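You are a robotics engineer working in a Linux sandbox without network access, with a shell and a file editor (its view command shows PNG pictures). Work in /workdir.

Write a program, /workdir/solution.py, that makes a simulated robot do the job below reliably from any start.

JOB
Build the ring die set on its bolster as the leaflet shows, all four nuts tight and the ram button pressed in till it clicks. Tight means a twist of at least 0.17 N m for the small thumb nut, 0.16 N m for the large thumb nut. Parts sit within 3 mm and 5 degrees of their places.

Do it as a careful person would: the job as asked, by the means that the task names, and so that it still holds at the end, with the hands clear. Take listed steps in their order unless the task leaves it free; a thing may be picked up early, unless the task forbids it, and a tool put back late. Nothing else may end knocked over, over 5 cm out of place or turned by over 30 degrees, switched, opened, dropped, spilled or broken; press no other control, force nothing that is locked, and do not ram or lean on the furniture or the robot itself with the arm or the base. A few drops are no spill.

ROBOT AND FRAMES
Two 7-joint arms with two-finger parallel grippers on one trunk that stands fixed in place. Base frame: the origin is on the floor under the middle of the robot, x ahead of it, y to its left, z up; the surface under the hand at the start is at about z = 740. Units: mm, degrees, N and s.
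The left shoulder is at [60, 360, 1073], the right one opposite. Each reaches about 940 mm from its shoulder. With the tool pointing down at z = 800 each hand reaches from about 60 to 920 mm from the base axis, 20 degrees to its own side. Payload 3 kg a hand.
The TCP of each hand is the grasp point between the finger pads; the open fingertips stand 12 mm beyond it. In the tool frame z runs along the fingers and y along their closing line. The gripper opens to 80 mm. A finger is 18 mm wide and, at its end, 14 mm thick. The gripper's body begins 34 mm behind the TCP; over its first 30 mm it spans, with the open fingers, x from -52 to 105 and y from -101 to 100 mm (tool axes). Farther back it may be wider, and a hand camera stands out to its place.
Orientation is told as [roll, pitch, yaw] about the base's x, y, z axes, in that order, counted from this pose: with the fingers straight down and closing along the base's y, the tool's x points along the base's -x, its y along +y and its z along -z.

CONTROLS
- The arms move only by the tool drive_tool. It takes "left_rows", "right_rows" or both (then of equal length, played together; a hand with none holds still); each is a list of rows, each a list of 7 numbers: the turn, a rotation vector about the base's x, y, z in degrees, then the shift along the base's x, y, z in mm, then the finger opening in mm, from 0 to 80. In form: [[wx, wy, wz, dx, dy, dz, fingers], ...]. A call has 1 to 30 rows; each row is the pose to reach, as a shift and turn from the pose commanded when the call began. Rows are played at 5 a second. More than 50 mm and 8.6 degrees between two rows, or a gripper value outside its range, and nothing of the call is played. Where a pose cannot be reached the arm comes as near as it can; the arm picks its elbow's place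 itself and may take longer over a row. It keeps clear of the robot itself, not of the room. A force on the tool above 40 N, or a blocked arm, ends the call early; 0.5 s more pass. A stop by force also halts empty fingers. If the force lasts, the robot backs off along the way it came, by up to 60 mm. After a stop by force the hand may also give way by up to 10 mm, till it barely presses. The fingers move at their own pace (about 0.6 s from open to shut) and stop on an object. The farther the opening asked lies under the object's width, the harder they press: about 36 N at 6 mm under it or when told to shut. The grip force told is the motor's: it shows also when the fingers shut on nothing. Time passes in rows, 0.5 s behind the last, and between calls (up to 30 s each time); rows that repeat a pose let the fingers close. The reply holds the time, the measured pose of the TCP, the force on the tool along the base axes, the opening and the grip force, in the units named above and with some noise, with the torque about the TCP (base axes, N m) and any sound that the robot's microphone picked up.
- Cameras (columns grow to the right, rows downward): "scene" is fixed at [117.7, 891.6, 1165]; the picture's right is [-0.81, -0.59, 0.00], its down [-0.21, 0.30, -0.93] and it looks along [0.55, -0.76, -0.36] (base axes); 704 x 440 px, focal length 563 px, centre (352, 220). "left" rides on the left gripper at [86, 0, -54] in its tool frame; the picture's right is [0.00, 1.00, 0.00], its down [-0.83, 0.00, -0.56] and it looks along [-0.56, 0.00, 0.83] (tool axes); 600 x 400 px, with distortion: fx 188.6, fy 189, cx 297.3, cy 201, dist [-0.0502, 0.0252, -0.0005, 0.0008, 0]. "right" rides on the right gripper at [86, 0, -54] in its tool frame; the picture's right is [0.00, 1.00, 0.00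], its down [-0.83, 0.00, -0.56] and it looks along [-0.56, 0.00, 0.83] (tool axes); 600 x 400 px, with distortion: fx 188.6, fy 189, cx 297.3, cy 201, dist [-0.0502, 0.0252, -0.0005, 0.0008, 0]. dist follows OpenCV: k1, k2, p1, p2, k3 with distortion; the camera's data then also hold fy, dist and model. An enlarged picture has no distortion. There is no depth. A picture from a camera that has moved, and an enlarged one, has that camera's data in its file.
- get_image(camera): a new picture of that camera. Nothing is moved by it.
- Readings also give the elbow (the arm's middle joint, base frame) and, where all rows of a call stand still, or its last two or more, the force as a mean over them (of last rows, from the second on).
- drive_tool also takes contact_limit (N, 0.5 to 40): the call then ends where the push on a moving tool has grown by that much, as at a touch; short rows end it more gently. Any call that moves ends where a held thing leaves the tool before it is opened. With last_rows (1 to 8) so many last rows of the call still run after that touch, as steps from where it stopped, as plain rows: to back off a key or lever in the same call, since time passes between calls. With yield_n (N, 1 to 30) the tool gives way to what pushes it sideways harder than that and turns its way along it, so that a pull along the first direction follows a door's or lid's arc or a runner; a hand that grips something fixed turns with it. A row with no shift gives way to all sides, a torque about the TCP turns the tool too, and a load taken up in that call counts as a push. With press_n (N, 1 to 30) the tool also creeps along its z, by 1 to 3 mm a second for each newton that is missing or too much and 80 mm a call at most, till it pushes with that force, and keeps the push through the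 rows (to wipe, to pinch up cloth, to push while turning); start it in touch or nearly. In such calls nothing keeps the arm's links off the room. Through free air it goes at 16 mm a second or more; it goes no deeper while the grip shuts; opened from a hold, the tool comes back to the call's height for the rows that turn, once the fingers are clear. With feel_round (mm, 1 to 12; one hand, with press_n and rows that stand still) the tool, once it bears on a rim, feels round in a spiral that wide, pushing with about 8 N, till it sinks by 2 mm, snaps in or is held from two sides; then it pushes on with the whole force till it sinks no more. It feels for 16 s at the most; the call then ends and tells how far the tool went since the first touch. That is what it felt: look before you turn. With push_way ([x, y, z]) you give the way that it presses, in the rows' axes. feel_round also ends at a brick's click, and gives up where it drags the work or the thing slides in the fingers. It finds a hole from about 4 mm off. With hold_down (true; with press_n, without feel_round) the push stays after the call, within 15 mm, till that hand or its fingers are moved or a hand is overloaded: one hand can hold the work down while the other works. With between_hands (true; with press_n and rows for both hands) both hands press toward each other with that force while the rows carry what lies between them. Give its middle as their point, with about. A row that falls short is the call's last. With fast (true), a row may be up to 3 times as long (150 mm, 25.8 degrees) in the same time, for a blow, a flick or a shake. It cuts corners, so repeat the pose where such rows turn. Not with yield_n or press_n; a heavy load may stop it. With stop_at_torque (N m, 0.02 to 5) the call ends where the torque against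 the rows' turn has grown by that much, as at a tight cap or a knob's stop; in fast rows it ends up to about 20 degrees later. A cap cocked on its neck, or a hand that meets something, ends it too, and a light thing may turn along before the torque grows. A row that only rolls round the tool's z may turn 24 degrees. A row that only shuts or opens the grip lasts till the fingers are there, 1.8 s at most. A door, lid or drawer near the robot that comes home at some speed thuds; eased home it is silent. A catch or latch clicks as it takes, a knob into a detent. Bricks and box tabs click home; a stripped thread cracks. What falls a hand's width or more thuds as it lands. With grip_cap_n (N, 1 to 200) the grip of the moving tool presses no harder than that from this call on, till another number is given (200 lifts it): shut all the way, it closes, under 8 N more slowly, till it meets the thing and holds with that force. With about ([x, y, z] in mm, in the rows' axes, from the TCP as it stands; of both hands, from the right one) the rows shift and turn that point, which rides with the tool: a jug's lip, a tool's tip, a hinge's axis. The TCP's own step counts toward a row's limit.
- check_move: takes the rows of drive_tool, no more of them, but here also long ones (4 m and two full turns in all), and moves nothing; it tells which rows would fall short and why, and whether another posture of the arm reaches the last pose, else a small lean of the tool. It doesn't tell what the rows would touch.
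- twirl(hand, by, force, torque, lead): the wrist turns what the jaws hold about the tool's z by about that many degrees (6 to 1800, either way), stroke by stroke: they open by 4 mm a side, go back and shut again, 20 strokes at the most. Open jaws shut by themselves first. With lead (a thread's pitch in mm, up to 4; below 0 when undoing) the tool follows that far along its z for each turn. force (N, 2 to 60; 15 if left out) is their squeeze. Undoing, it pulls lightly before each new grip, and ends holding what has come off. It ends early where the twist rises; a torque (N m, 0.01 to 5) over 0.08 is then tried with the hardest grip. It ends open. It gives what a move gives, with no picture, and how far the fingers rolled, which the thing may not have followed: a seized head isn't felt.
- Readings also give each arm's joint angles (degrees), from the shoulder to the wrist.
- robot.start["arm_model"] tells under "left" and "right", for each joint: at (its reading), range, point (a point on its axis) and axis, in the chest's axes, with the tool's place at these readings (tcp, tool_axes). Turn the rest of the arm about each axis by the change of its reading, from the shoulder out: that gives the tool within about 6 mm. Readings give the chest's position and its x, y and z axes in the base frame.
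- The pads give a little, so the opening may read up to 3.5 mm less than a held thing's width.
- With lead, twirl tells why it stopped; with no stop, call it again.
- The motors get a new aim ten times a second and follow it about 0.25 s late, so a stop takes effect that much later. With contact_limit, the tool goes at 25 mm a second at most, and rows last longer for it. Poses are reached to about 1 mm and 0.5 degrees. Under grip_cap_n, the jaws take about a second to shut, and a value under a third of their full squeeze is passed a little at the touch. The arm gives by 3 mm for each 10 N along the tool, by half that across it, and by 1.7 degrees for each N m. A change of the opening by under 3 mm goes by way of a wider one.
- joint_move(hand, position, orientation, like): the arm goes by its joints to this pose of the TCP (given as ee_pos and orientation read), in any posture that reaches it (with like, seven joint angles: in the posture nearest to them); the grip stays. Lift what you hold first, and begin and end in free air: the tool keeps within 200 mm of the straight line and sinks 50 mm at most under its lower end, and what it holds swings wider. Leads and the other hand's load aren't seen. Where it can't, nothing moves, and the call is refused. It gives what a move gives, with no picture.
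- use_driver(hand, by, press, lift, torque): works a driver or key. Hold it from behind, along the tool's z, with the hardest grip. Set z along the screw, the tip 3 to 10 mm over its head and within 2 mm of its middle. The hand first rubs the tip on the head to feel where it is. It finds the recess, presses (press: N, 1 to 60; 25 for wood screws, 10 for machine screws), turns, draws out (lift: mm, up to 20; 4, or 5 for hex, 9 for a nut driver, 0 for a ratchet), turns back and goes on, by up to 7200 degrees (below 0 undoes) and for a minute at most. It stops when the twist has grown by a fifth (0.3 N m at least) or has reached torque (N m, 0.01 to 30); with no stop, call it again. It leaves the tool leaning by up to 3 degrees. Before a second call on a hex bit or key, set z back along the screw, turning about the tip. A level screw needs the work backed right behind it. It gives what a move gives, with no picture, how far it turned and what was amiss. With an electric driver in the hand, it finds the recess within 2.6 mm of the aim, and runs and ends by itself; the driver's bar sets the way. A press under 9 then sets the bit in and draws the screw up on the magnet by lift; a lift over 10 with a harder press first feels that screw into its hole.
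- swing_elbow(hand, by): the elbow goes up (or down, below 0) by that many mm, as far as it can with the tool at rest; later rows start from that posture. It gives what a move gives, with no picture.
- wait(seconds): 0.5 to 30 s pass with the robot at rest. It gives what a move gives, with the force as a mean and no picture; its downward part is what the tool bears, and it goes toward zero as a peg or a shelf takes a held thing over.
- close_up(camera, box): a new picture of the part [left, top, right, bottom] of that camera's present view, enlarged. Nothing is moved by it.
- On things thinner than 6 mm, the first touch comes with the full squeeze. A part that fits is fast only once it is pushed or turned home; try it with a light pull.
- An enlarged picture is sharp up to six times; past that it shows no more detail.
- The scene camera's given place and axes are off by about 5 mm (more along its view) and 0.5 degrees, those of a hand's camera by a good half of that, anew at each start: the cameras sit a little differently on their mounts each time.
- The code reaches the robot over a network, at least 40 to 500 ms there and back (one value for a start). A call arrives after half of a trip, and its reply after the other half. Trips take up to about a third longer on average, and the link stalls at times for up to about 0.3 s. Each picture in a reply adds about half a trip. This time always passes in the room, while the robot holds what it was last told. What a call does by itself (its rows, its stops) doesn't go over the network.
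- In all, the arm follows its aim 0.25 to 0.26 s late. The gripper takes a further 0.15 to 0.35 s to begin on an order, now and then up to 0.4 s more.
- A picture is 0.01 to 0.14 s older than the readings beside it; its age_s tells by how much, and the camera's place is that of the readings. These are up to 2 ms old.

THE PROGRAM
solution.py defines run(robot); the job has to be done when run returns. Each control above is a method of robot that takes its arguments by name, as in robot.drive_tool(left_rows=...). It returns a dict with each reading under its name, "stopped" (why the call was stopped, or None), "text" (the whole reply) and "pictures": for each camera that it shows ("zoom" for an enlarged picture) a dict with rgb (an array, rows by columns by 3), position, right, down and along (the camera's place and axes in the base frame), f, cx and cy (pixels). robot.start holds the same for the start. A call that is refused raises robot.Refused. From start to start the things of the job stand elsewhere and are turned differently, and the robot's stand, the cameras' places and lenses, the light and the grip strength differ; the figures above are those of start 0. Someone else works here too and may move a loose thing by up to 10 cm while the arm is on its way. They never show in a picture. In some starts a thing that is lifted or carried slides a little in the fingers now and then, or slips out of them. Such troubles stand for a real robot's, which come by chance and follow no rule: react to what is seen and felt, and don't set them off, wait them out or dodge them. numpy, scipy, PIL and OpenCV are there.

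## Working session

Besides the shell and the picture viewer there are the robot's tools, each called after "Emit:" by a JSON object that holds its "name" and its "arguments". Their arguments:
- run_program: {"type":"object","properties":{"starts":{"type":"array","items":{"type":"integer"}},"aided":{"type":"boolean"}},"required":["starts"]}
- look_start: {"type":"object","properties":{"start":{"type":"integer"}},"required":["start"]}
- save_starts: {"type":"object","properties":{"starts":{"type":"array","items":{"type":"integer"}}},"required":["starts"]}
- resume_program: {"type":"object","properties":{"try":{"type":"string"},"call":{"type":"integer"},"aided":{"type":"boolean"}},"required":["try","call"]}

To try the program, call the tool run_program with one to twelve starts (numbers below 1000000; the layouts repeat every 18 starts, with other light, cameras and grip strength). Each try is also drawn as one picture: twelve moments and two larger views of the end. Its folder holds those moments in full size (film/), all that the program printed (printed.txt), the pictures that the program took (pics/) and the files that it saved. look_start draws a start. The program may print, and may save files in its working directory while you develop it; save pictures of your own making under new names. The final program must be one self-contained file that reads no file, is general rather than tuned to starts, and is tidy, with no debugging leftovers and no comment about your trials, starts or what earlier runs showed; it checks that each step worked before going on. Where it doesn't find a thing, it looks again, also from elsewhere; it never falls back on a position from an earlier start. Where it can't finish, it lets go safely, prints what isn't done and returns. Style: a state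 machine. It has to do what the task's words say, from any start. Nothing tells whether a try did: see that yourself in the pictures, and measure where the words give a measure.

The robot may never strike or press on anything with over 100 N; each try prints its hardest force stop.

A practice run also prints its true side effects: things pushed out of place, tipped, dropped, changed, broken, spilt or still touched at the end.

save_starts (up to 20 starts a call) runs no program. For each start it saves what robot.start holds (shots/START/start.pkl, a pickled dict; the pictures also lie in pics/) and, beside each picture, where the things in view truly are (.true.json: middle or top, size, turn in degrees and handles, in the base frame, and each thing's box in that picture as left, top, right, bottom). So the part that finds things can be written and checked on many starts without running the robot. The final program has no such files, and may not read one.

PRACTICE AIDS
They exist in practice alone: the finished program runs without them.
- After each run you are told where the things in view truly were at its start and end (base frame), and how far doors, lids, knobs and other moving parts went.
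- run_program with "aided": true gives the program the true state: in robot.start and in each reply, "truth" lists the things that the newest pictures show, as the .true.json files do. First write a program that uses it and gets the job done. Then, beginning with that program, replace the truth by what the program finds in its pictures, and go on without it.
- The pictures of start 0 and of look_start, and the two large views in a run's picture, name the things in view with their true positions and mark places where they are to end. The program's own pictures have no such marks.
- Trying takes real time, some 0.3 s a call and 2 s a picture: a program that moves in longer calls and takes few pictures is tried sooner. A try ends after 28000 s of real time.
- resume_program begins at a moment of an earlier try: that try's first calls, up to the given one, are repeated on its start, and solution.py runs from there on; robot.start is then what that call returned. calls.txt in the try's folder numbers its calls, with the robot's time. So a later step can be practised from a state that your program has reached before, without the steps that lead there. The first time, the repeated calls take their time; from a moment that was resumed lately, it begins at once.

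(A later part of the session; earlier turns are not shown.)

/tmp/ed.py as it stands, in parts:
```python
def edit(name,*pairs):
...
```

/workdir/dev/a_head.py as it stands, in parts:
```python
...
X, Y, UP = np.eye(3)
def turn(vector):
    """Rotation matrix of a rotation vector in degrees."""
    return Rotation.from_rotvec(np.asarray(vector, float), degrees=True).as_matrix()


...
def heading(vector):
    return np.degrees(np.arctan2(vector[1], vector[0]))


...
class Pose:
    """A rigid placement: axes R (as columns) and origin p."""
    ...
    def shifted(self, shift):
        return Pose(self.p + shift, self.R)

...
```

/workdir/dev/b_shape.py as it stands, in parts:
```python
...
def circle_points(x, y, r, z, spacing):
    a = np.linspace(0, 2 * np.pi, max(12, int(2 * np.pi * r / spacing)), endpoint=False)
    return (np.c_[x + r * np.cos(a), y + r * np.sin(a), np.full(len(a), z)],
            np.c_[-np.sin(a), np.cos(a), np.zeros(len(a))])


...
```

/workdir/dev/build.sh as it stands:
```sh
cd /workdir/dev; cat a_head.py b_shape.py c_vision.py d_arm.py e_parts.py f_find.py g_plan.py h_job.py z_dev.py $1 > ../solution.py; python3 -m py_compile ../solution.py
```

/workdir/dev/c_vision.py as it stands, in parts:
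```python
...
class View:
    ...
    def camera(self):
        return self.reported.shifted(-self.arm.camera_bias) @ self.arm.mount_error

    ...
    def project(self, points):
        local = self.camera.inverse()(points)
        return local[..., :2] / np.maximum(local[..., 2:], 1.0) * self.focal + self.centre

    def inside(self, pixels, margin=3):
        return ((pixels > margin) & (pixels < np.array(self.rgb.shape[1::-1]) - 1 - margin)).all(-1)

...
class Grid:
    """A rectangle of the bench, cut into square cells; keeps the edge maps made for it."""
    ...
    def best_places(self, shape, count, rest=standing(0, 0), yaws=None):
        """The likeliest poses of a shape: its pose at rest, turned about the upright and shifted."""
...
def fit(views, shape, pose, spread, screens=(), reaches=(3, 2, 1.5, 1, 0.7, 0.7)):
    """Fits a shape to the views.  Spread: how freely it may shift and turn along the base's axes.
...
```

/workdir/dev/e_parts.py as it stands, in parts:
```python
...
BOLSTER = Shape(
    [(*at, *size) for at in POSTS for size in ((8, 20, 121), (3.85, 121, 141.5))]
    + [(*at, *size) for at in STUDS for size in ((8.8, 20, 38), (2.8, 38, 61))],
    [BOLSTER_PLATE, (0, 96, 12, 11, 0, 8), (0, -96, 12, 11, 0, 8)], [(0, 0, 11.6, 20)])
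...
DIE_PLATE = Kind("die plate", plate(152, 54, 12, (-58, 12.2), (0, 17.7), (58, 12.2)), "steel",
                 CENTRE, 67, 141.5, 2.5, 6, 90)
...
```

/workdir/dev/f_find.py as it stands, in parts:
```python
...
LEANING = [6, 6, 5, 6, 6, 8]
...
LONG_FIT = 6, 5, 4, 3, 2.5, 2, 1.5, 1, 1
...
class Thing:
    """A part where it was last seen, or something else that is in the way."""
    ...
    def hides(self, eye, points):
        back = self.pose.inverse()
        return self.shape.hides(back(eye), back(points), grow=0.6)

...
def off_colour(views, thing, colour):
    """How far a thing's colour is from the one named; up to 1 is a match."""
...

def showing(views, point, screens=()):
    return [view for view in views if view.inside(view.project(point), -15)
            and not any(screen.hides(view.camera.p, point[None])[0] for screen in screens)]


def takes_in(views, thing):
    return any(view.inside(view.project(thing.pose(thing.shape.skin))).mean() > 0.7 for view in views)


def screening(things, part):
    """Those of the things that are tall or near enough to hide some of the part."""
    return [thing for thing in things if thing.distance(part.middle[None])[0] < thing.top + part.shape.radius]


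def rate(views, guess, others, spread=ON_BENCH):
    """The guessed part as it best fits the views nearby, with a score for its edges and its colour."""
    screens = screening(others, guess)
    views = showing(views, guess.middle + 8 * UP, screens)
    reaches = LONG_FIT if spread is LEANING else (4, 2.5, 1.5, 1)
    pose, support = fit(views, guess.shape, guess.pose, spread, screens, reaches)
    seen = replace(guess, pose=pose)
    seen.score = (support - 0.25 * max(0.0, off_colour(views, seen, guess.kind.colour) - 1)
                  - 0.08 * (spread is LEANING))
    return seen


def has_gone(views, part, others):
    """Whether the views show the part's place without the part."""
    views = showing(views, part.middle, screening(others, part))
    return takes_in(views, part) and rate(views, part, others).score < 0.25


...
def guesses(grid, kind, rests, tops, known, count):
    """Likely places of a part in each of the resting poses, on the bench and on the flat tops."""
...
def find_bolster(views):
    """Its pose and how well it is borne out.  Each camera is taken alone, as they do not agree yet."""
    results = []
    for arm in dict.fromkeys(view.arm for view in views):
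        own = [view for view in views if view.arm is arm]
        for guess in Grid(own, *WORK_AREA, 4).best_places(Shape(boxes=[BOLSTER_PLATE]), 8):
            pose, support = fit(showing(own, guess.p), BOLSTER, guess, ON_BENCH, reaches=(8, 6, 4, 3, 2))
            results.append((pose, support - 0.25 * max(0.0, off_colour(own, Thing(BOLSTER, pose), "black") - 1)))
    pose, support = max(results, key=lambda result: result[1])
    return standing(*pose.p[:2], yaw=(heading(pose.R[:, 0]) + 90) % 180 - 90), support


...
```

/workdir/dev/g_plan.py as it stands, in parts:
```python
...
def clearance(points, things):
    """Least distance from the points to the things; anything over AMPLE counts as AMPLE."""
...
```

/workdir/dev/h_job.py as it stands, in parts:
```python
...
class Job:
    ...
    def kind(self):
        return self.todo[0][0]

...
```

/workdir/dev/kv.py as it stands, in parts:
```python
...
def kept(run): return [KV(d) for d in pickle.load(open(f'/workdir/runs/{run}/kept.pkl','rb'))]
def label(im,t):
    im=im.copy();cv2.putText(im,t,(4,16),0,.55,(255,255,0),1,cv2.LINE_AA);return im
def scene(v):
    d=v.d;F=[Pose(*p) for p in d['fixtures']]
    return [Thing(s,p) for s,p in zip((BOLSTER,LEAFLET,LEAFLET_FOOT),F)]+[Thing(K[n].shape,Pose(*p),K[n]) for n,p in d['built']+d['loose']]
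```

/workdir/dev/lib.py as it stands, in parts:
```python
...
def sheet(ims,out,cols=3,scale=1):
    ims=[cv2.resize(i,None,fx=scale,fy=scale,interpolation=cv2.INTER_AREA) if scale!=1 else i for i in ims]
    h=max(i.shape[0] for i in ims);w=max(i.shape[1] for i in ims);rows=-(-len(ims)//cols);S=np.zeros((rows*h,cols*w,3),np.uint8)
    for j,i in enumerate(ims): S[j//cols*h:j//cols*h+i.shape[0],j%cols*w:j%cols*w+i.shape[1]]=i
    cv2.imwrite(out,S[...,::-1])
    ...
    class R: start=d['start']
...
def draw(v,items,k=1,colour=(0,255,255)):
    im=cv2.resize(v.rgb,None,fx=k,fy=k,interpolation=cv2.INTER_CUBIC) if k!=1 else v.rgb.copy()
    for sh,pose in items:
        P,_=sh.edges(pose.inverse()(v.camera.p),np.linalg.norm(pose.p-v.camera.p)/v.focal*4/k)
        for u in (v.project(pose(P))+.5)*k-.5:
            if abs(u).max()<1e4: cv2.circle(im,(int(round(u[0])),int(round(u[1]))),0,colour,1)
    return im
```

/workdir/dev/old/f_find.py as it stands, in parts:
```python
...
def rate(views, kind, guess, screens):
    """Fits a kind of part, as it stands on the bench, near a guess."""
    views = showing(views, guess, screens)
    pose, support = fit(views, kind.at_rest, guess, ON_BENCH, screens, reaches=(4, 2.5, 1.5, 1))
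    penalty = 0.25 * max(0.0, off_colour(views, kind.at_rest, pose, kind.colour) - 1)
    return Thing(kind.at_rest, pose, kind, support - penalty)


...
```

```bash
cd /workdir/dev; sed -n 330,650p h_job.py; cat z_dev.py; cat t9.py kv.py ed.py r
```

```text
        part, pick = self.part, self.pick
        arm = self.arm = pick.arm
        self.move(arm, pick.tool.shifted(HOVER * UP), pick.opening + 30)
        view = self.look_at(part)
        keep("hover", self, view)  #D
        others = self.things(but=part)
        seen = rate([view], part, others)
        log("hover", arm.side, "direct", self.direct, "cost", pick.cost, "yaw", arm.yaw(pick.tool), "lean", 180 - pick.tool.tilt, "score", seen.score, seen.pose.p - part.pose.p, "room", room(arm, pick.tool, pick.opening, others))  #D
        if seen.score < SEEN:
            return self.lose_sight_of(part)
        if part.views and not part.kind.reversible:
            part.views = [*part.views, view]
            other_way = rate(part.views, seen.reversed(), others)
            if other_way.score > rate(part.views, seen, others).score + 0.03:
                log("REVERSED", other_way.score)  #D
                part.pose = other_way.pose
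                return State.LOCATE
        pick.tool = seen.pose @ part.pose.inverse() @ pick.tool
        part.pose = seen.pose
        return State.GRASP

    def slide_state(self):
        part, others = self.part, self.things(but=self.part)
        for press in self.choices((reach for arm in self.arms for reach in presses(arm, part)), part, tries=40):
            if path := slide_path(press, part, self.arms, others):
                break
        else:
            raise Trouble(f"the {self.kind.name} cannot be gripped where it is")
        arm = self.arm = press.arm
        log("slide path", arm.side, 180 - press.tool.tilt, press.cost, len(path), path[-1])  #D
        self.move(arm, press.tool.shifted(HOVER * UP), WIDE_OPEN / 2)
        if rate([self.look_at(part)], part, others).score < SEEN:
            return self.lose_sight_of(part)
        arm.set_fingers(SHUT)
        arm.go(press.tool.shifted(12 * UP), step=15)
        arm.go(press.tool.shifted(-4 * UP), step=4, contact_limit=4)
        arm.drive([arm.aim] * 5 + arm.route(*map(arm.aim.shifted, path), step=8), press_n=8, push_way=[0, 0, -1])
        arm.lose_track()
        log("slid", arm.pose.p - press.tool.p, arm.force, arm.reply["stopped"])  #D
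        arm.rise(HOVER, step=10)
        part.pose = part.pose.shifted(path[-1])
        return self.lose_sight_of(part)

    def grip(self):
        """Comes down on the part as planned and shuts the fingers.  Tells whether they hold it."""
        arm, pick = self.arm, self.pick
        arm.go(pick.tool.shifted(32 * UP), opening=pick.opening, step=25)
        stopped = arm.go(pick.tool, step=5, contact_limit=6)
        if stopped: log("GRIP STOP", arm.reply["text"][:300])  #D
        if not stopped and arm.is_at(pick.tool, 4):
            arm.set_fingers(SHUT)
            log("gripped", arm.gap, held_width(self.kind.shape, pick.hold), "F", arm.force, "miss", arm.pose.p - pick.tool.p)  #D
            if abs(arm.gap - held_width(self.kind.shape, pick.hold) + 0.8) < 3:
                # The fingers centre the part on their closing line, so only the other misses stay.
                miss = pick.tool.inverse() @ arm.pose
                self.hold = Pose(miss.p * (1, 0, 1), turn(turn_vector(miss.R) * Y)).inverse() @ pick.hold
                self.hold_seen = self.seen_in_hand(self.hold) or self.hold
                return True
            arm.set_fingers(pick.opening)
        self.missed.append(pick.tool)
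        arm.rise(HOVER)
        return False

    def grasp_state(self):
        if not self.grip():
            return self.lose_sight_of(self.part)
        self.loose.remove(self.part)
        self.arm.rise(25, step=8)
        if self.arm.reply["stopped"]: log("LIFT STOP", self.arm.reply["stopped"])  #D
        return State.CARRY if self.direct else State.SET_DOWN

    def follow_slide(self):
        """Sees whether the part has slid in the fingers since it was last seen there.  Tells whether it has."""
        if self.arm.gap < held_width(self.kind.shape, self.hold) / 2:
            raise Slipped
        if not (seen := self.seen_in_hand(self.hold_seen)):
            return False
        slide, middle = seen @ self.hold_seen.inverse(), self.hold(self.kind.shape.middle)
        swing = turn_vector(slide.R)[1]
        log("slide", slide(middle) - middle, turn_vector(slide.R))  #D
        if np.linalg.norm(slide(middle) - middle) < 0.8 and abs(swing) < 2:
            return False
        log("SLID", slide(middle) - middle, swing)  #D
        self.hold = self.hold.turned(swing * Y, middle).shifted((slide(middle) - middle) * (1, 0, 1))
        self.hold_seen = seen
        return True

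    def put_down(self):
        """Stands the held part on a free spot.  Returns its pose as it is let go."""
        arm, spot = self.arm, self.free_spot()
        log("spot", spot.tool.p, "yaw", arm.yaw(spot.tool), "lean", 180 - spot.tool.tilt, "tilt", (spot.tool @ self.hold).tilt, "cost", spot.cost)  #D
        self.move(arm, spot.tool.shifted(30 * UP))
        arm.go(spot.tool.shifted(-2 * UP), step=4, contact_limit=4)
        log("put down", arm.reply["stopped"] and "touch", arm.pose.p - spot.tool.p, arm.force)  #D
        pose, self.hold = arm.pose @ self.hold, None
        arm.drive([arm.aim] * 6, spot.opening)
        arm.rise(HOVER, step=10)
        return pose

    def set_down_state(self):
        self.follow_slide()
        pose = self.put_down()
        if pose.tilt < 1 and not self.part.views:
            self.loose.append(Thing(self.kind.shape, standing(*pose.p[:2], yaw=heading(pose.R[:, 0])), self.kind))
        else:
            self.search_round(pose(self.kind.shape.middle))
        return State.CHOOSE

    # ---- states: building

    def carry_state(self):
        arm = self.arm
        for _ in range(3):
            self.pick = self.best_setting(arm, self.hold)
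            if not self.pick:
                return State.SET_DOWN
            self.move(arm, self.pick.tool.shifted(UP * self.rise_over(self.pick.tool @ self.hold)))
            log("carried", arm.gap, "yaw", arm.yaw(self.pick.tool), "room", room(arm, self.pick.tool, self.pick.opening, self.things()))  #D
            if not self.follow_slide():
                return State.INSERT
        return State.SET_DOWN

    def insert_state(self):
        arm, kind, tool = self.arm, self.kind, self.pick.tool
        level = (tool @ self.hold).level
        goal = tool.shifted(-3 * UP * (level < kind.level + 0.5))
        self.left.heard = self.right.heard = ""
        low_enough = kind.entry - 3 if kind.pitch or kind is BUTTON else level + 1.8
        for _ in range(4):
            stopped = arm.drive(arm.route(goal, step=4), contact_limit=8)
            log("lowered", stopped and stopped[:20], "off", (arm.pose @ self.hold).p - (tool @ self.hold).p, "level", (arm.pose @ self.hold).level, "F", arm.force)  #D
            if (arm.pose @ self.hold).level < low_enough:
                return State.TIGHTEN if kind.pitch else State.RELEASE
            arm.press(9, feel_round=3)
            log("felt", arm.reply["stopped"], "off", (arm.pose @ self.hold).p - (tool @ self.hold).p, "F", arm.force)  #D
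            if np.linalg.norm((arm.pose.p - tool.p)[:2]) > 3.5:
                break
            goal = goal.shifted((arm.pose.p - goal.p) * (1, 1, 0))
        log("STUCK")  #D
        arm.rise(self.rise_over(arm.pose @ self.hold), step=5)
        return State.CARRY if self.follow_slide() else State.SET_DOWN

    def on_nut(self, level, yaw, lean=0.0):
        """Tool pose on the nut when it has run down to a level."""
        kind = self.kind
        return grasp_pose(Thing(kind.shape, standing(*self.seat.p[:2], max(level, kind.level)), kind), yaw, lean)

    def free_arc(self, lean):
        """The yaws, round the present one and in the order of tightening, that the hand can sweep on the nut."""
        arm, now = self.arm, self.arm.yaw(self.arm.aim)

        def clear(yaw):
            tools = [self.on_nut(level, yaw, lean) for level in (self.kind.level, self.kind.entry - 3)]
            return abs(arm.wrist_turn(tools[0])) < 130 and (not lean or arm.reaches(tools[0])) and all(
                min(room(arm, tool, self.pick.opening, self.things())) > 0.5 for tool in tools)

        low, high = (now + way * len(list(itertools.takewhile(clear, now + way * np.arange(1, 136))))
                     for way in (-1, 1))
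        low = max(low, min(now - 67, high - 135))
        return np.arange(min(high, low + 135), low - 0.5, -1)

    def tighten_state(self):
        """Runs the nut down in light strokes; as soon as it is due or resists, tries it with the hardest grip.

        A weak grip slides over the knurl little above TIGHT, so the margin asked for shrinks with each try.
        """
        arm, kind = self.arm, self.kind
        level, width = (arm.pose @ self.hold).level, held_width(kind.shape, self.hold)
        grip, loose = width - 2.5, width + 5.5
        self.hold = None
        arcs = {lean: self.free_arc(lean) for lean in (0, 9, -9)}
        firm_lean = max(arcs, key=lambda lean: min(len(arcs[lean]), FIRM_ARC))
        sweep = arcs[0][0] - arcs[0][-1]
        log("arc", arcs[0][[0, -1]], firm_lean, arcs[firm_lean][[0, -1]], "from", level)  #D
        if sweep < 15:
            raise Trouble(f"no room to turn the {kind.name}")
        strokes, twist, resisted = max(1, round(130 / sweep)), 0.0, 0
        while not self.fastened and level > kind.level - 4 and resisted < 20:
            here, back, forth = (self.on_nut(level, yaw) for yaw in (arm.yaw(arm.aim), *arcs[0][[0, -1]]))
            stopped = arm.drive([arm.aim, here] + ([back, back, forth, forth] * strokes)[:-1],
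                                [loose, loose] + ([loose, grip, grip, loose] * strokes)[:-1], stop_at_torque=0.3)
            log("strokes", level, "twist", arm.twist, "F", arm.force, arm.gap, stopped and stopped[:90], "t", arm.reply["time"])  #D
            if stopped or resisted or arm.twist > 0.09 or level < kind.level - 0.2:
                tools = [self.on_nut(level, yaw, firm_lean) for yaw in arcs[firm_lean][1:-1][:FIRM_ARC:2]]
                twist = self.firm_twist(tools, loose)
                self.fastened = twist > TIGHT + max(0.0, 0.05 - 0.005 * resisted)
            if twist > 0.6 * TIGHT:
                grip, resisted = SHUT, resisted + 1
            else:
                level -= strokes * sweep / 360 * kind.pitch
        if self.fastened:
            print(f"The {kind.name} stands a twist of {twist:.2f} N m.")
        return State.RELEASE

    def firm_twist(self, tools, loose):
        """Turns the nut step by step through the tool poses.  Returns the most that it stood over three steps."""
        arm, middle, twists, most = self.arm, tools[len(tools) // 2], [0.0, 0.0], 0.0
        arm.drive([arm.aim, middle, tools[0], tools[0], tools[0]], [loose] * 4 + [SHUT])
        for tool in tools[1:]:
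            arm.drive([tool] * 2)
            twists.append(arm.twist)
            most = max(most, np.mean(twists[-3:]))
            if most > TIGHT + 0.05:
                break
        log("firm", most, np.array(twists[2:]), arm.force, "grip", arm.reply[arm.side + "_finger_force"])  #D
        arm.drive([arm.aim, middle], loose)
        return most

    def release_state(self):
        arm = self.arm
        self.hold = None
        arm.set_fingers(self.pick.opening)
        arm.rise(max(35, self.kind.entry + 20 - arm.aim.level))
        if arm.reply["stopped"]: log("RISE STOP", arm.reply["stopped"])  #D
        arm.drive([arm.aim] * 2, self.pick.opening + 24)
        return State.CHECK

    def check_state(self):
        kind, seat = self.kind, self.seat
        skin = seat(kind.shape.skin)
        points = np.vstack([skin - 6 * UP, skin + UP * (kind.entry + 4 - kind.level)])
        views = [self.arm.look(points)]
        seen = find_on_pin(views, kind, seat, self.things())
        while (seen.score < SURE or seen.pose.level > kind.level + 2.2) and len(views) < 3 and (
                view := self.view_of(points, 190, views)):
            log("CHECK AGAIN", seen.score, seen.pose.p - seat.p)  #D
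            views.append(view)
            seen = find_on_pin(views, kind, seat, self.things())
            if kind is BUTTON and seen.score > SURE:
                break
        for view in views: keep("placed", self, view)  #D
        log("placed", seen.score, seen.pose.p - seat.p, self.arm.heard)  #D
        if seen.score < (SEEN if kind is BUTTON and self.has_heard("click", "snap") else SURE):
            self.fastened = False
            cocked = find_cocked(views, kind, seat, self.things())
            log("cocked", cocked.score, cocked.pose.tilt, cocked.pose.p - seat.p)  #D
            if cocked.score > PLAIN and cocked.pose.tilt > 4:
                self.loose.append(cocked)
            elif not self.searches:
                self.search_round(seat.p)
            return State.CHOOSE
        self.part, self.searches = seen, []
        if kind is BUTTON and not self.has_heard("click", "snap"):
            return State.PRESS
        if seen.pose.level > kind.level + 2.2 or (kind.pitch and not self.fastened):
            return State.RETAKE
        if self.has_heard("crack"):
            raise Trouble(f"the {kind.name} has cracked")
        self.built.append(Thing(kind.shape, seat, kind))
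        del self.todo[0]
        self.fastened, self.missed, self.tries, self.surveys = False, [], 0, 0
        return State.CHOOSE

    def retake_state(self):
        log("RETAKE", self.part.pose.level)  #D
        self.pick = self.best(grasps(self.placers(), self.part, upright_grasp(self.part)))
        if not self.pick or self.pick.tool.level + PALM < self.kind.entry + 2:
            raise Trouble(f"the {self.kind.name} hangs above its seat")
        self.arm, self.fastened = self.pick.arm, False
        self.pick.opening -= 4
        self.move(self.arm, self.pick.tool.shifted(HOVER * UP), self.pick.opening)
        if not self.grip():
            return State.CHECK
        self.pick.tool = self.pick.tool.shifted(self.release_pose(self.hold).p - self.part.pose.p)
        return State.INSERT

    def press_state(self):
        top = self.part.pose(UP * (BUTTON.shape.height + FINGERTIP))
        choice = self.best(reach for arm in self.arms for reach in within_reach(
            arm, spun(tool_pose(top), top, 15), SHUT, cost=3 * (arm is not self.arm)))
        if not choice:
            raise Trouble("no room to press the button")
        arm = self.arm = choice.arm
        self.move(arm, choice.tool.shifted(25 * UP))
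        arm.set_fingers(SHUT)
        arm.go(choice.tool.shifted(-4 * UP), step=4, contact_limit=4)
        log("touch", arm.pose.p - top, arm.force, arm.reply["stopped"])  #D
        for force in (12, 20, 30):
            if not self.has_heard("click", "snap"):
                arm.press(force, rows=10)
                log("press", force, arm.pose.p - top, arm.force, arm.reply["stopped"], arm.heard)  #D
        arm.rise(40, step=10)
        arm.set_fingers(WIDE_OPEN)
        self.tries += MOST_TRIES // 3 * (not self.has_heard("click", "snap"))
        return State.CHECK

    # ---- states: ending

    def give_up_state(self):
        with suppress(Trouble, Slipped, FellShort, self.robot.Refused):
            if self.hold is not None:
                self.put_down()
        self.hold = None
        with suppress(Slipped, self.robot.Refused):
            self.arm.set_fingers(max(self.arm.gap + 8, self.arm.opening))
        return State.FINISH

    def finish_state(self):
        for arm in (self.arm, *self.arms):
            with suppress(Trouble, Slipped, FellShort, self.robot.Refused):
                self.travel(arm, arm.home)
        names = ", ".join(kind.name for kind, _ in self.todo)
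        print(f"Not done: {names}." if self.todo else "The ring die set is built.")
        log("END", names, self.arm.reply["time"])  #D
        return State.DONE


def run(robot):
    job = Job(robot)  #D
    try: job.run()  #D
    finally: dump(job)  #D
    return  #D
    Job(robot).run()


import pickle
KEPT = []
def log(*a):
    def f(x):
        if isinstance(x, (float, np.floating)): return f"{x:.2f}".rstrip('0').rstrip('.')
        if isinstance(x, (np.ndarray, tuple)): return "[" + " ".join(f"{v:.1f}" if abs(v) >= 1 else f"{v:.2f}" for v in np.ravel(x)) + "]"
        return str(x).replace("\n", " | ")
    LINES.append(" ".join(map(f, a)))
    open("log.txt", "a").write(LINES[-1] + "\n")
LINES = []
def keep(tag, job, v):
    P = lambda p: p and (p.p, p.R)
    KEPT.append(dict(tag=tag, line=len(LINES), kind=job.todo and job.kind.name, loose=[(t.kind.name, P(t.pose)) for t in job.loose], fixtures=[P(t.pose) for t in job.fixtures], jpg=cv2.imencode(".png", v.rgb)[1], f=v.focal, centre=v.centre, camera=P(v.camera), tool=P(v.tool),
        hold=P(job.hold), seat=job.todo and P(job.seat), part=job.part and P(job.part.pose), gap=v.arm.gap, side=v.arm.side, built=[(t.kind.name, P(t.pose)) for t in job.built], bolster=P(job.bolster)))
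    return v
def dump(job):
    pickle.dump(KEPT, open("kept.pkl", "wb"))
KEYS = set()
def noted(arm, reply):
    new = {k for k in reply if k not in KEYS and not k.startswith("stopped")}
    if new and KEYS and "time" in KEYS and not all(k.startswith(("left", "right")) for k in new): log("KEYS", {k: str(reply[k])[:200] for k in new if k != "pictures"})
    KEYS.update(new)
    for line in reply.get("text", "").split("\n"):
        if line.startswith("heard"): log("SOUND", line)
# replays the searches of a run with the present finder
from kv import *
import re,itertools
def replay(run):
    V=kept(run);L=open(f'/workdir/runs/{run}/log.txt').read().split('\n');groups={}
    for v in V:
        if v.tag in('search','placed'): groups.setdefault((v.tag,v.d['line']),[]).append(v)
    for (tag,line),views in groups.items():
        kind=views[0].kind;known=scene(views[0]);t0=time.time()
        true=[l for l in L[:line+1] if l.startswith('TRUE '+kind.name)][-1:]
        true=re.sub(r'rel \[.*?\] | \[[-0-9., ]+\]$','',true[0][5+len(kind.name):]) if true else ''
        if tag=='placed':
            if float(L[line].split()[1])<.5:
                s=find_cocked(views,kind,views[0].seat,known);print(run[-3:],'cocked',kind.name,L[line][:11],'->',s.middle.round(),round(s.pose.tilt),round(s.score,2),'| true',true,'%.0fs'%(time.time()-t0))
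            continue
        if os.environ.get("C"): continue
        l=next(l for l in L[line:] if l.startswith('SEARCH'));m=re.match(r'SEARCH \[(.*?)\] (\d+) \d+ (\[.*?\])(.*)',l);place=np.array(m[1].split(),float);r=float(m[2])
        wanted=Counter(K[n] for n in eval(m[3]))
        grid=Grid(views,place-r-30,place+r+30,.8 if r==NEAR else 1.4)
        F=find_parts(grid,wanted,known,True,True) if r==NEAR else find_parts(grid,wanted+wanted+wanted,known,True,least=HINTED)
        print(run[-3:],int(r),place.round(),kind.name,'old',re.findall(r'[\d.]+(?= [a-z]|$)',m[4]),'->',*[f'{t.kind.name[-5:]} {t.middle.round()} t{t.pose.tilt:.0f} {t.score:.2f};' for t in F],'| true',true,'%.0fs'%(time.time()-t0))
for r in sys.argv[1:]: replay(r)
from lib import *
np.set_printoptions(suppress=True,linewidth=200,precision=2)
K={q.name:q for q in LEAFLET_ORDER+[HOLDER]}
class KV(View):
    def __init__(s,d):
        s.d=d;s.rgb=cv2.imdecode(d['jpg'],1);s.focal=d['f'];s.centre=d['centre'];s._c=Pose(*d['camera']);s._t=Pose(*d['tool'])
        s.tones=100*np.log(cv2.GaussianBlur(s.rgb.astype(np.float32),(0,0),0.8)+40)
        s.tag=d['tag'];s.kind=K.get(d['kind']) if d['kind'] else None;s.gap=d['gap'];s.fingers=Thing(finger_shape(s.gap),s._t)
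        for n in('hold','seat','part','bolster'): setattr(s,n,Pose(*d[n]) if d.get(n) else None)
    camera=property(lambda s:s._c);tool=property(lambda s:s._t)
def kept(run): return [KV(d) for d in pickle.load(open(f'/workdir/runs/{run}/kept.pkl','rb'))]
def label(im,t):
    im=im.copy();cv2.putText(im,t,(4,16),0,.55,(255,255,0),1,cv2.LINE_AA);return im
def scene(v):
    d=v.d;F=[Pose(*p) for p in d['fixtures']]
    return [Thing(s,p) for s,p in zip((BOLSTER,LEAFLET,LEAFLET_FOOT),F)]+[Thing(K[n].shape,Pose(*p),K[n]) for n,p in d['built']+d['loose']]
def edit(name,*pairs):
    p=f'/workdir/dev/{name}.py';s=open(p).read()
    for a,b in zip(pairs[::2],pairs[1::2]):
        if isinstance(a,tuple):
            assert s.count(a[0])==1,(a[0],s.count(a[0]));i=s.index(a[0]);j=s.index(a[1],i);s=s[:i]+b+s[j:]
        else:
            assert s.count(a)==1,(a,s.count(a));s=s.replace(a,b)
    open(p,'w').write(s)
#!/bin/sh
# run a scratch script with dev on the path
cd /workdir/dev; OMP_NUM_THREADS=1 PYTHONPATH=$PYTHONPATH:/workdir/dev exec python3 -u "$@"
```

```bash
cd /workdir/dev; sh build.sh; grep -n -A14 "== die plate" ../runs/022_start360/log.txt | cut -c1-260 | head -60; cat lib.py; ls ../runs/022_start360; grep -i "die plate" ../runs/022_start360/*.txt | grep -v log.txt | cut -c1-300 | tail
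```

```text
351:== die plate [662.5 322.3] tilt 0 t 2841.1
352-at right [659.9 -542.1 1065.4] [5.8 15.4 -25.1 100.7 7.0 65.7 -21.2]
353-at left [661.8 315.4 814.7] [1.2 31.8 3.0 115.1 -2.5 33.1 70.4]
354-hover left direct True cost 2.45 yaw 64.75 lean 0 score 0.82 [0.20 -0.43 -0.00] room [25.0 25.0]
355-gripped 54.1 54 F [-0.28 0.02 0.65] miss [-0.24 -0.24 0.50]
356-in hand 0.9 [0.19 -0.31 -0.25] 0.25
357-SLIP die plate [664.1 188.5 927.3] 187.3
358-at left [675.3 180.7 913.1] [-5.1 28.5 23.3 106.0 -14.7 48.4 -14.2]
359-at left [649.9 188.9 910.8] [-28.8 32.8 48.7 111.4 -32.0 50.0 -143.4]
360-SEARCH [664.1 188.5] 65 2 ['die plate']
361-unconfirmed left [493.4 188.7 932.2] yaw 0 lean [0.00 -30.0 0.00] 29 [-28.8 32.8 48.7 111.4 -32.0 50.0 -143.4] left hand would fall short: row 28, 29 (row 28: joint 7 at its end (1 is at the shoulder); short by 3.0 mm and 69.0 degrees; another posture of t
362-unconfirmed left [503.7 130.3 932.2] yaw 20 lean [10.3 -28.2 0.00] 30 [-28.8 32.8 48.7 111.4 -32.0 50.0 -143.4] left hand would fall short: row 26, 27, 28, 29, 30 (row 26: joint 7 at its end (1 is at the shoulder); short by 1.0 mm and 66.0 degrees; another
363-at left [700.7 398.3 881.2] [-49.4 51.6 45.2 91.6 8.3 66.2 -115.9]
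364-at left [493.2 187.9 932.6] [-29.6 -4.9 44.2 152.8 -67.3 4.3 81.5]
365-at left [557.4 4.1 882.6] [83.0 42.0 -42.2 104.9 -19.5 56.9 118.5]
# dev-only helpers
import pickle,json,glob,time,sys,os
sys.path.insert(0,'/workdir/dev')
def source(*names): return ''.join(open(f'/workdir/dev/{n}.py').read() for n in names)
exec(source('a_head','b_shape','c_vision','d_arm','e_parts','f_find','g_plan','h_job','z_dev'))
def sheet(ims,out,cols=3,scale=1):
    ims=[cv2.resize(i,None,fx=scale,fy=scale,interpolation=cv2.INTER_AREA) if scale!=1 else i for i in ims]
    h=max(i.shape[0] for i in ims);w=max(i.shape[1] for i in ims);rows=-(-len(ims)//cols);S=np.zeros((rows*h,cols*w,3),np.uint8)
    for j,i in enumerate(ims): S[j//cols*h:j//cols*h+i.shape[0],j%cols*w:j%cols*w+i.shape[1]]=i
    cv2.imwrite(out,S[...,::-1])
def load(k):
    d=pickle.load(open(sorted(glob.glob(f'/workdir/runs/01[12]_start{k}/data.pkl'))[-1],'rb'))
    class R: start=d['start']
    arms={s:Arm(R,s) for s in('left','right')}
    V={}
    for tag,side,p,r in d['log']:
        arms[side].note(r);v=View(p,arms[side]);v.reply=r;V.setdefault(tag,[]).append(v)
    return arms,V,Pose(*d['bol'])
def truth(k):
    T={}
    for c in ['scene','left','right']:
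        for t in json.load(open(f'/workdir/shots/{k%18}/pics/000_{c}.true.json'))['things']:
            T[(t['name'],tuple(t['centre']))]=t
    return list(T.values())
def draw(v,items,k=1,colour=(0,255,255)):
    im=cv2.resize(v.rgb,None,fx=k,fy=k,interpolation=cv2.INTER_CUBIC) if k!=1 else v.rgb.copy()
    for sh,pose in items:
        P,_=sh.edges(pose.inverse()(v.camera.p),np.linalg.norm(pose.p-v.camera.p)/v.focal*4/k)
        for u in (v.project(pose(P))+.5)*k-.5:
            if abs(u).max()<1e4: cv2.circle(im,(int(round(u[0])),int(round(u[1]))),0,colour,1)
    return im
calls.txt
film
film.png
kept.pkl
log.txt
pics
printed.txt
solution.py
../runs/022_start360/printed.txt:The die plate slipped out of the fingers.
../runs/022_start360/printed.txt:Cannot go on: the die plate is not to be seen
../runs/022_start360/printed.txt:Not done: die plate, ring die, stop collar, stop collar, top plate, large thumb nut, large thumb nut, upper punch, ram button.
```

```bash
cd /workdir/dev; sed -n 357,420p ../runs/022_start360/log.txt | grep -v "^at\|unconf" | cut -c1-260; cat > /tmp/a.py <<'E'
from kv import *
V=[v for v in kept('022_start360') if v.tag=='search']
print([(v.d['line']) for v in V]); print(V[0].bolster.p, heading(V[0].bolster.R[:,0]))
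sheet([label(v.rgb,str(v.d['line'])) for v in V[:9]],'/workdir/pics/m.png',3,0.8)
E
./r /tmp/a.py
```

```text
SLIP die plate [664.1 188.5 927.3] 187.3
SEARCH [664.1 188.5] 65 2 ['die plate']
SEARCH [664.1 188.5] 200 3 ['die plate'] die plate [873.3 360.9 753.0] 0 0.34 die plate [576.1 -34.0 746.0] 0 0.19
SEARCH [873.3 360.9] 65 2 ['die plate']
SEARCH [576.1 -34.0] 65 2 ['die plate']
SEARCH [664.9 134.8] inf 18 ['die plate'] die plate [385.5 -506.8 746.0] 0 0.28 die plate [384.8 -589.3 746.0] 0 0.18
SEARCH [385.5 -506.8] 65 2 ['die plate']
SEARCH [384.8 -589.3] 65 2 ['die plate']
SEARCH [664.9 134.8] inf 18 ['die plate']
[359, 359, 365, 365, 365, 368, 368, 371, 371, 394, 394, 397, 397, 442, 442, 445, 445]
[664.86 134.81 740.  ] 0.16389116877497367
```

View /workdir/pics/m.png

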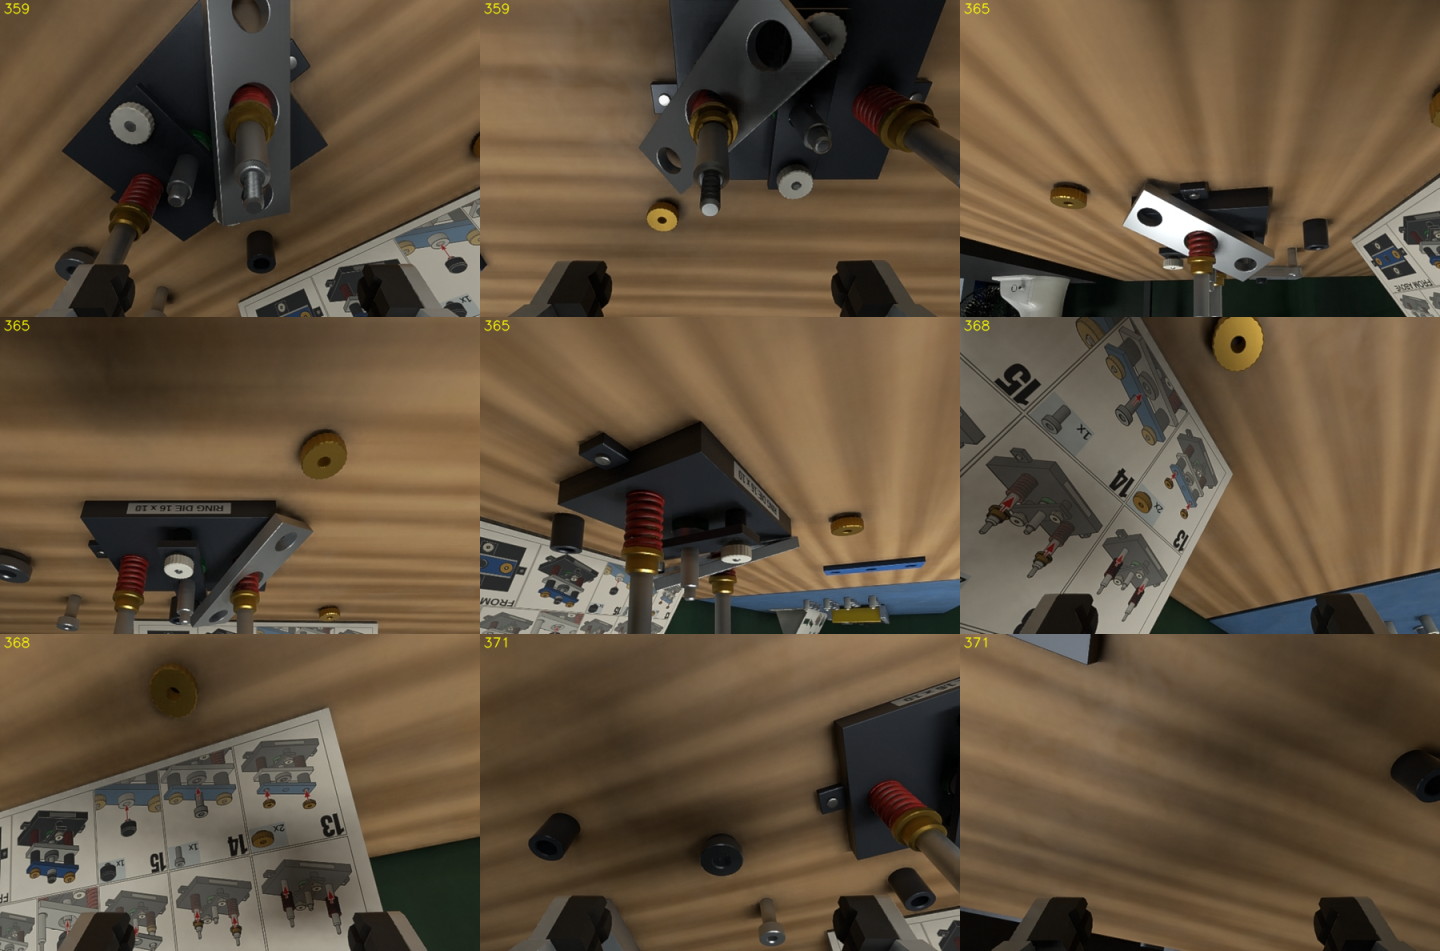

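```bash
cd /workdir/dev; cat > /tmp/a.py <<'E'
from kv import *
V=[v for v in kept('022_start360') if v.tag=='search' and v.d['line']==359]
known=scene(V[0]);kind=DIE_PLATE;place=np.array([664.1,188.5]);r=65
grid=Grid(V,place-r-30,place+r+30,.8)
t0=time.time();R=[]
for rest in kind.rests+kind.leanings:
    for level in range(8,140,8):
        for g in guesses(grid,kind,[rest.shifted(level*UP)],[],known,1):
            s=rate(V,g,known,LEANING);R.append((s.score,round(rest.tilt),level,s))
    print(time.time()-t0)
for sc,t,l,s in sorted(R,key=lambda r:-r[0])[:12]:
    print(round(sc,2),t,l,s.middle,round(s.pose.tilt),round(heading(s.pose.R[:,0])),any(map(s.overlaps,known)),clearance(s.pose(s.shape.skin),known))
s=max(R,key=lambda r:r[0])[3]
sheet([draw(v,[(s.shape,s.pose)]) for v in V],'/workdir/pics/m.png',2)
E
./r /tmp/a.py
```

```text
7.8040452003479
28.65503215789795
51.739309787750244
77.95366501808167
0.38 0 112 [757.   194.87 858.31] 1 89 False 25.0
0.33 6 104 [758.92 182.73 855.89] 6 -84 False 25.0
0.19 12 104 [759.77 194.27 865.86] 11 -91 False 25.0
0.18 12 64 [666.12 202.69 823.34] 16 -41 True -3.472844939641846
0.11 6 72 [659.96 208.38 825.03] 8 -40 False -5.862922984038438
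0.1 0 32 [570.59 181.32 775.09] 5 90 False 3.497285206618244
0.09 12 96 [577.56 186.08 861.02] 15 -91 False 25.0
0.04 6 88 [575.89 189.18 840.68] 8 91 False 25.0
0.04 6 96 [576.83 182.76 851.93] 9 -90 False 25.0
0.02 6 56 [573.63 161.1  811.36] 5 -90 False 6.8507869913290245
0.02 19 136 [635.82 206.64 904.38] 20 -92 False 13.517043365038711
0.02 12 80 [576.03 184.09 842.15] 11 -91 False 23.572771623625467
```

View /workdir/pics/m.png

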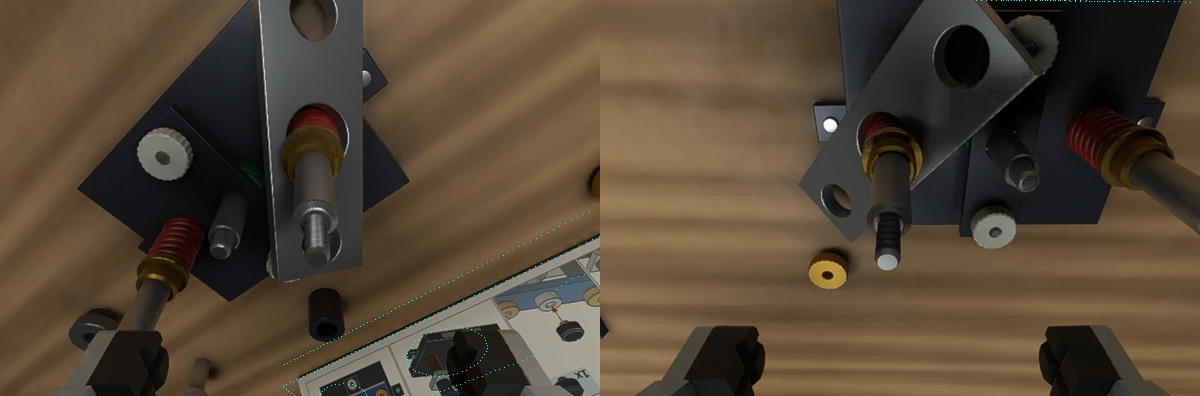

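```bash
cd /workdir/dev; cat > /tmp/a.py <<'E'
from kv import *
V=[v for v in kept('022_start360') if v.tag=='search' and v.d['line']==359]
known=scene(V[0]);kind=DIE_PLATE;place=np.array([664.1,188.5]);r=65
grid=Grid(V,place-r-30,place+r+30,.8)
t0=time.time();R=[]
for tilt in (-15,-20,-25,-30,-35,20,30):
  for z in (775,781,787):
    pose=Pose((665,193,z),turn(UP*-37)@turn(Y*tilt))@Pose((0,0,-6))
    s=rate(V,Thing(kind.shape,pose,kind),known,LEANING);R.append((s.score,tilt,z,s))
print(time.time()-t0)
for sc,t,l,s in sorted(R,key=lambda r:-r[0])[:12]:
    print(round(sc,2),t,l,s.middle,round(s.pose.tilt),round(heading(s.pose.R[:,0])),any(map(s.overlaps,known)),clearance(s.pose(s.shape.skin),known),off_colour(V,s,'steel'),takes_in(V,s),len(showing(V,s.middle+8*UP,screening(known,s))))
s=max(R,key=lambda r:r[0])[3]
print(fit(V,kind.shape,s.pose,LEANING,screening(known,s),LONG_FIT)[1])
sheet([draw(v,[(s.shape,s.pose)]) for v in V],'/workdir/pics/m.png',2)
E
./r /tmp/a.py
```

```text
0.08628225326538086
-0.08 -15 775 [665. 193. 775.] 15 -37 True -6.324697663885672 0.42907373652355474 True 0
-0.08 -15 781 [665. 193. 781.] 15 -37 True -3.496880405196702 0.41635949898810465 True 0
-0.08 -15 787 [665. 193. 787.] 15 -37 True -3.431136071173068 0.4049228618672437 True 0
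-0.08 -20 775 [665. 193. 775.] 20 -37 True -9.79128375095297 0.43383589327532335 True 0
-0.08 -20 781 [665. 193. 781.] 20 -37 True -6.5274448975583255 0.4164651649844347 True 0
-0.08 -20 787 [665. 193. 787.] 20 -37 False -2.546918765172535 0.4104887913528186 True 0
-0.08 -25 775 [665. 193. 775.] 25 -37 True -9.520761768447528 0.42622198181640164 True 0
-0.08 -25 781 [665. 193. 781.] 25 -37 True -9.794942426661805 0.4115090041038863 True 0
-0.08 -25 787 [665. 193. 787.] 25 -37 False -7.175888520587478 0.4227611763906966 True 0
-0.08 -30 775 [665. 193. 775.] 30 -37 True -9.803847577293368 0.42565754529423444 True 0
-0.08 -30 781 [665. 193. 781.] 30 -37 True -9.803847577293368 0.41897584504339963 True 0
-0.08 -30 787 [665. 193. 787.] 30 -37 True -9.803847577293368 0.41432001093204457 True 0
0.8475010529689856
```

View /workdir/pics/m.png

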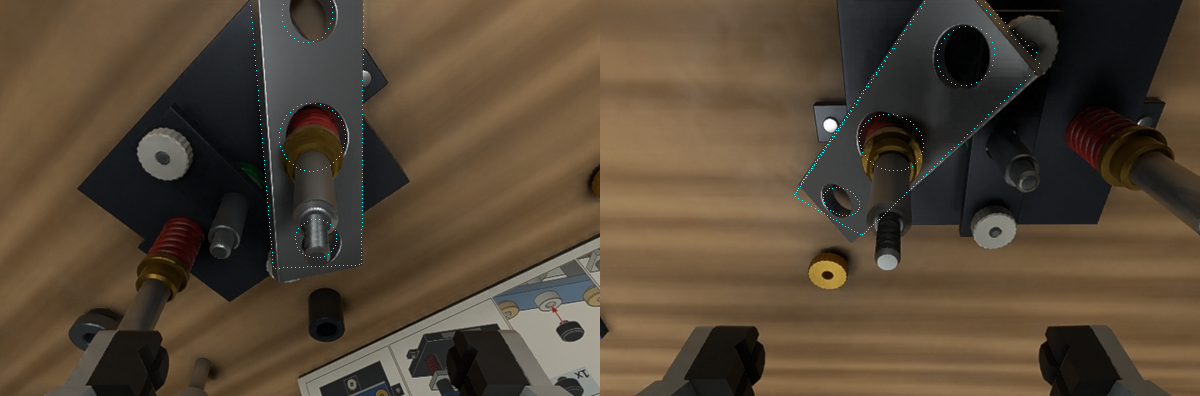

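```bash
cd /workdir/dev; cat > /tmp/e.py <<'E'
from ed import edit
edit('f_find',('def showing(','def takes_in'),'''def showing(views, thing, screens=()):
    """The views that show the middle of a thing or, if that is hidden by a pin, most of what is round it."""
    middle = thing.middle + 8 * UP
    points = np.vstack([middle, circle_points(*middle[:2], thing.shape.radius, middle[2], np.inf)[0]])

    def shows(view):
        seen = view.inside(view.project(points), -15)
        for screen in screens if seen.any() else ():
            seen &= ~screen.hides(view.camera.p, points)
        return seen[0] or seen.mean() > 0.5

    return list(filter(shows, views))


''','views = showing(views, guess.middle + 8 * UP, screens)','views = showing(views, guess, screens)',
'showing(views, part.middle, screening(others, part))','showing(views, part, screening(others, part))',
'showing(own, guess.p)','showing(own, Thing(BOLSTER, guess))')
E
cp -r /workdir/dev/[a-h]_*.py /tmp/; ./r /tmp/e.py
cat > /tmp/a.py <<'E'
from kv import *
V=[v for v in kept('022_start360') if v.tag=='search' and v.d['line']==359]
known=scene(V[0]);kind=DIE_PLATE;place=np.array([664.1,188.5]);r=65
grid=Grid(V,place-r-30,place+r+30,1.6)
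t0=time.time();R=[]
for rest in kind.rests+kind.leanings:
    for level in range(8,100,8):
        for n,p in enumerate(grid.best_places(kind.shape,2,rest.shifted(level*UP))):
            s=rate(V,Thing(kind.shape,p,kind),known,LEANING);R.append((s.score,round(rest.tilt),level,n,s))
    print(time.time()-t0)
for sc,t,l,n,s in sorted(R,key=lambda r:-r[0])[:12]:
    print(round(sc,2),t,l,n,s.middle,round(s.pose.tilt),round(heading(s.pose.R[:,0])),any(map(s.overlaps,known)),clearance(s.pose(s.shape.skin),known))
s=max(R,key=lambda r:r[0])[-1]
sheet([draw(v,[(s.shape,s.pose)]) for v in V],'/workdir/pics/m.png',2)
E
./r /tmp/a.py
```

```text
5.190417766571045
15.08095669746399
26.007221221923828
37.293980836868286
0.79 19 8 0 [664.99 193.79 779.4 ] 28 143 False -1.8258617875698064
0.77 6 24 0 [664.8  194.03 780.08] 27 143 False -1.3972390077053198
0.68 6 16 0 [667.6  192.73 767.42] 18 143 True -9.855629069551924
0.67 12 8 0 [667.69 192.65 767.21] 19 143 True -9.93534667169331
0.63 0 24 0 [667.56 192.81 767.74] 17 143 True -9.912654288285239
0.62 12 16 0 [671.67 189.63 769.42] 19 143 True -9.969683402142664
0.54 6 32 0 [664.56 194.54 781.56] 26 143 False -2.1912893146964727
0.45 6 8 0 [663.55 194.93 765.91] 10 142 True -8.349367750110332
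0.42 0 16 0 [662.9  195.29 763.48] 7 142 True -7.928440157911041
0.41 0 32 0 [663.5  195.43 781.13] 22 142 True -3.422170369140987
0.32 19 16 0 [666.91 191.95 779.17] 19 142 True -3.8998119355782834
0.27 6 40 0 [662.95 196.35 788.97] 10 142 True -3.1199696065647675
```

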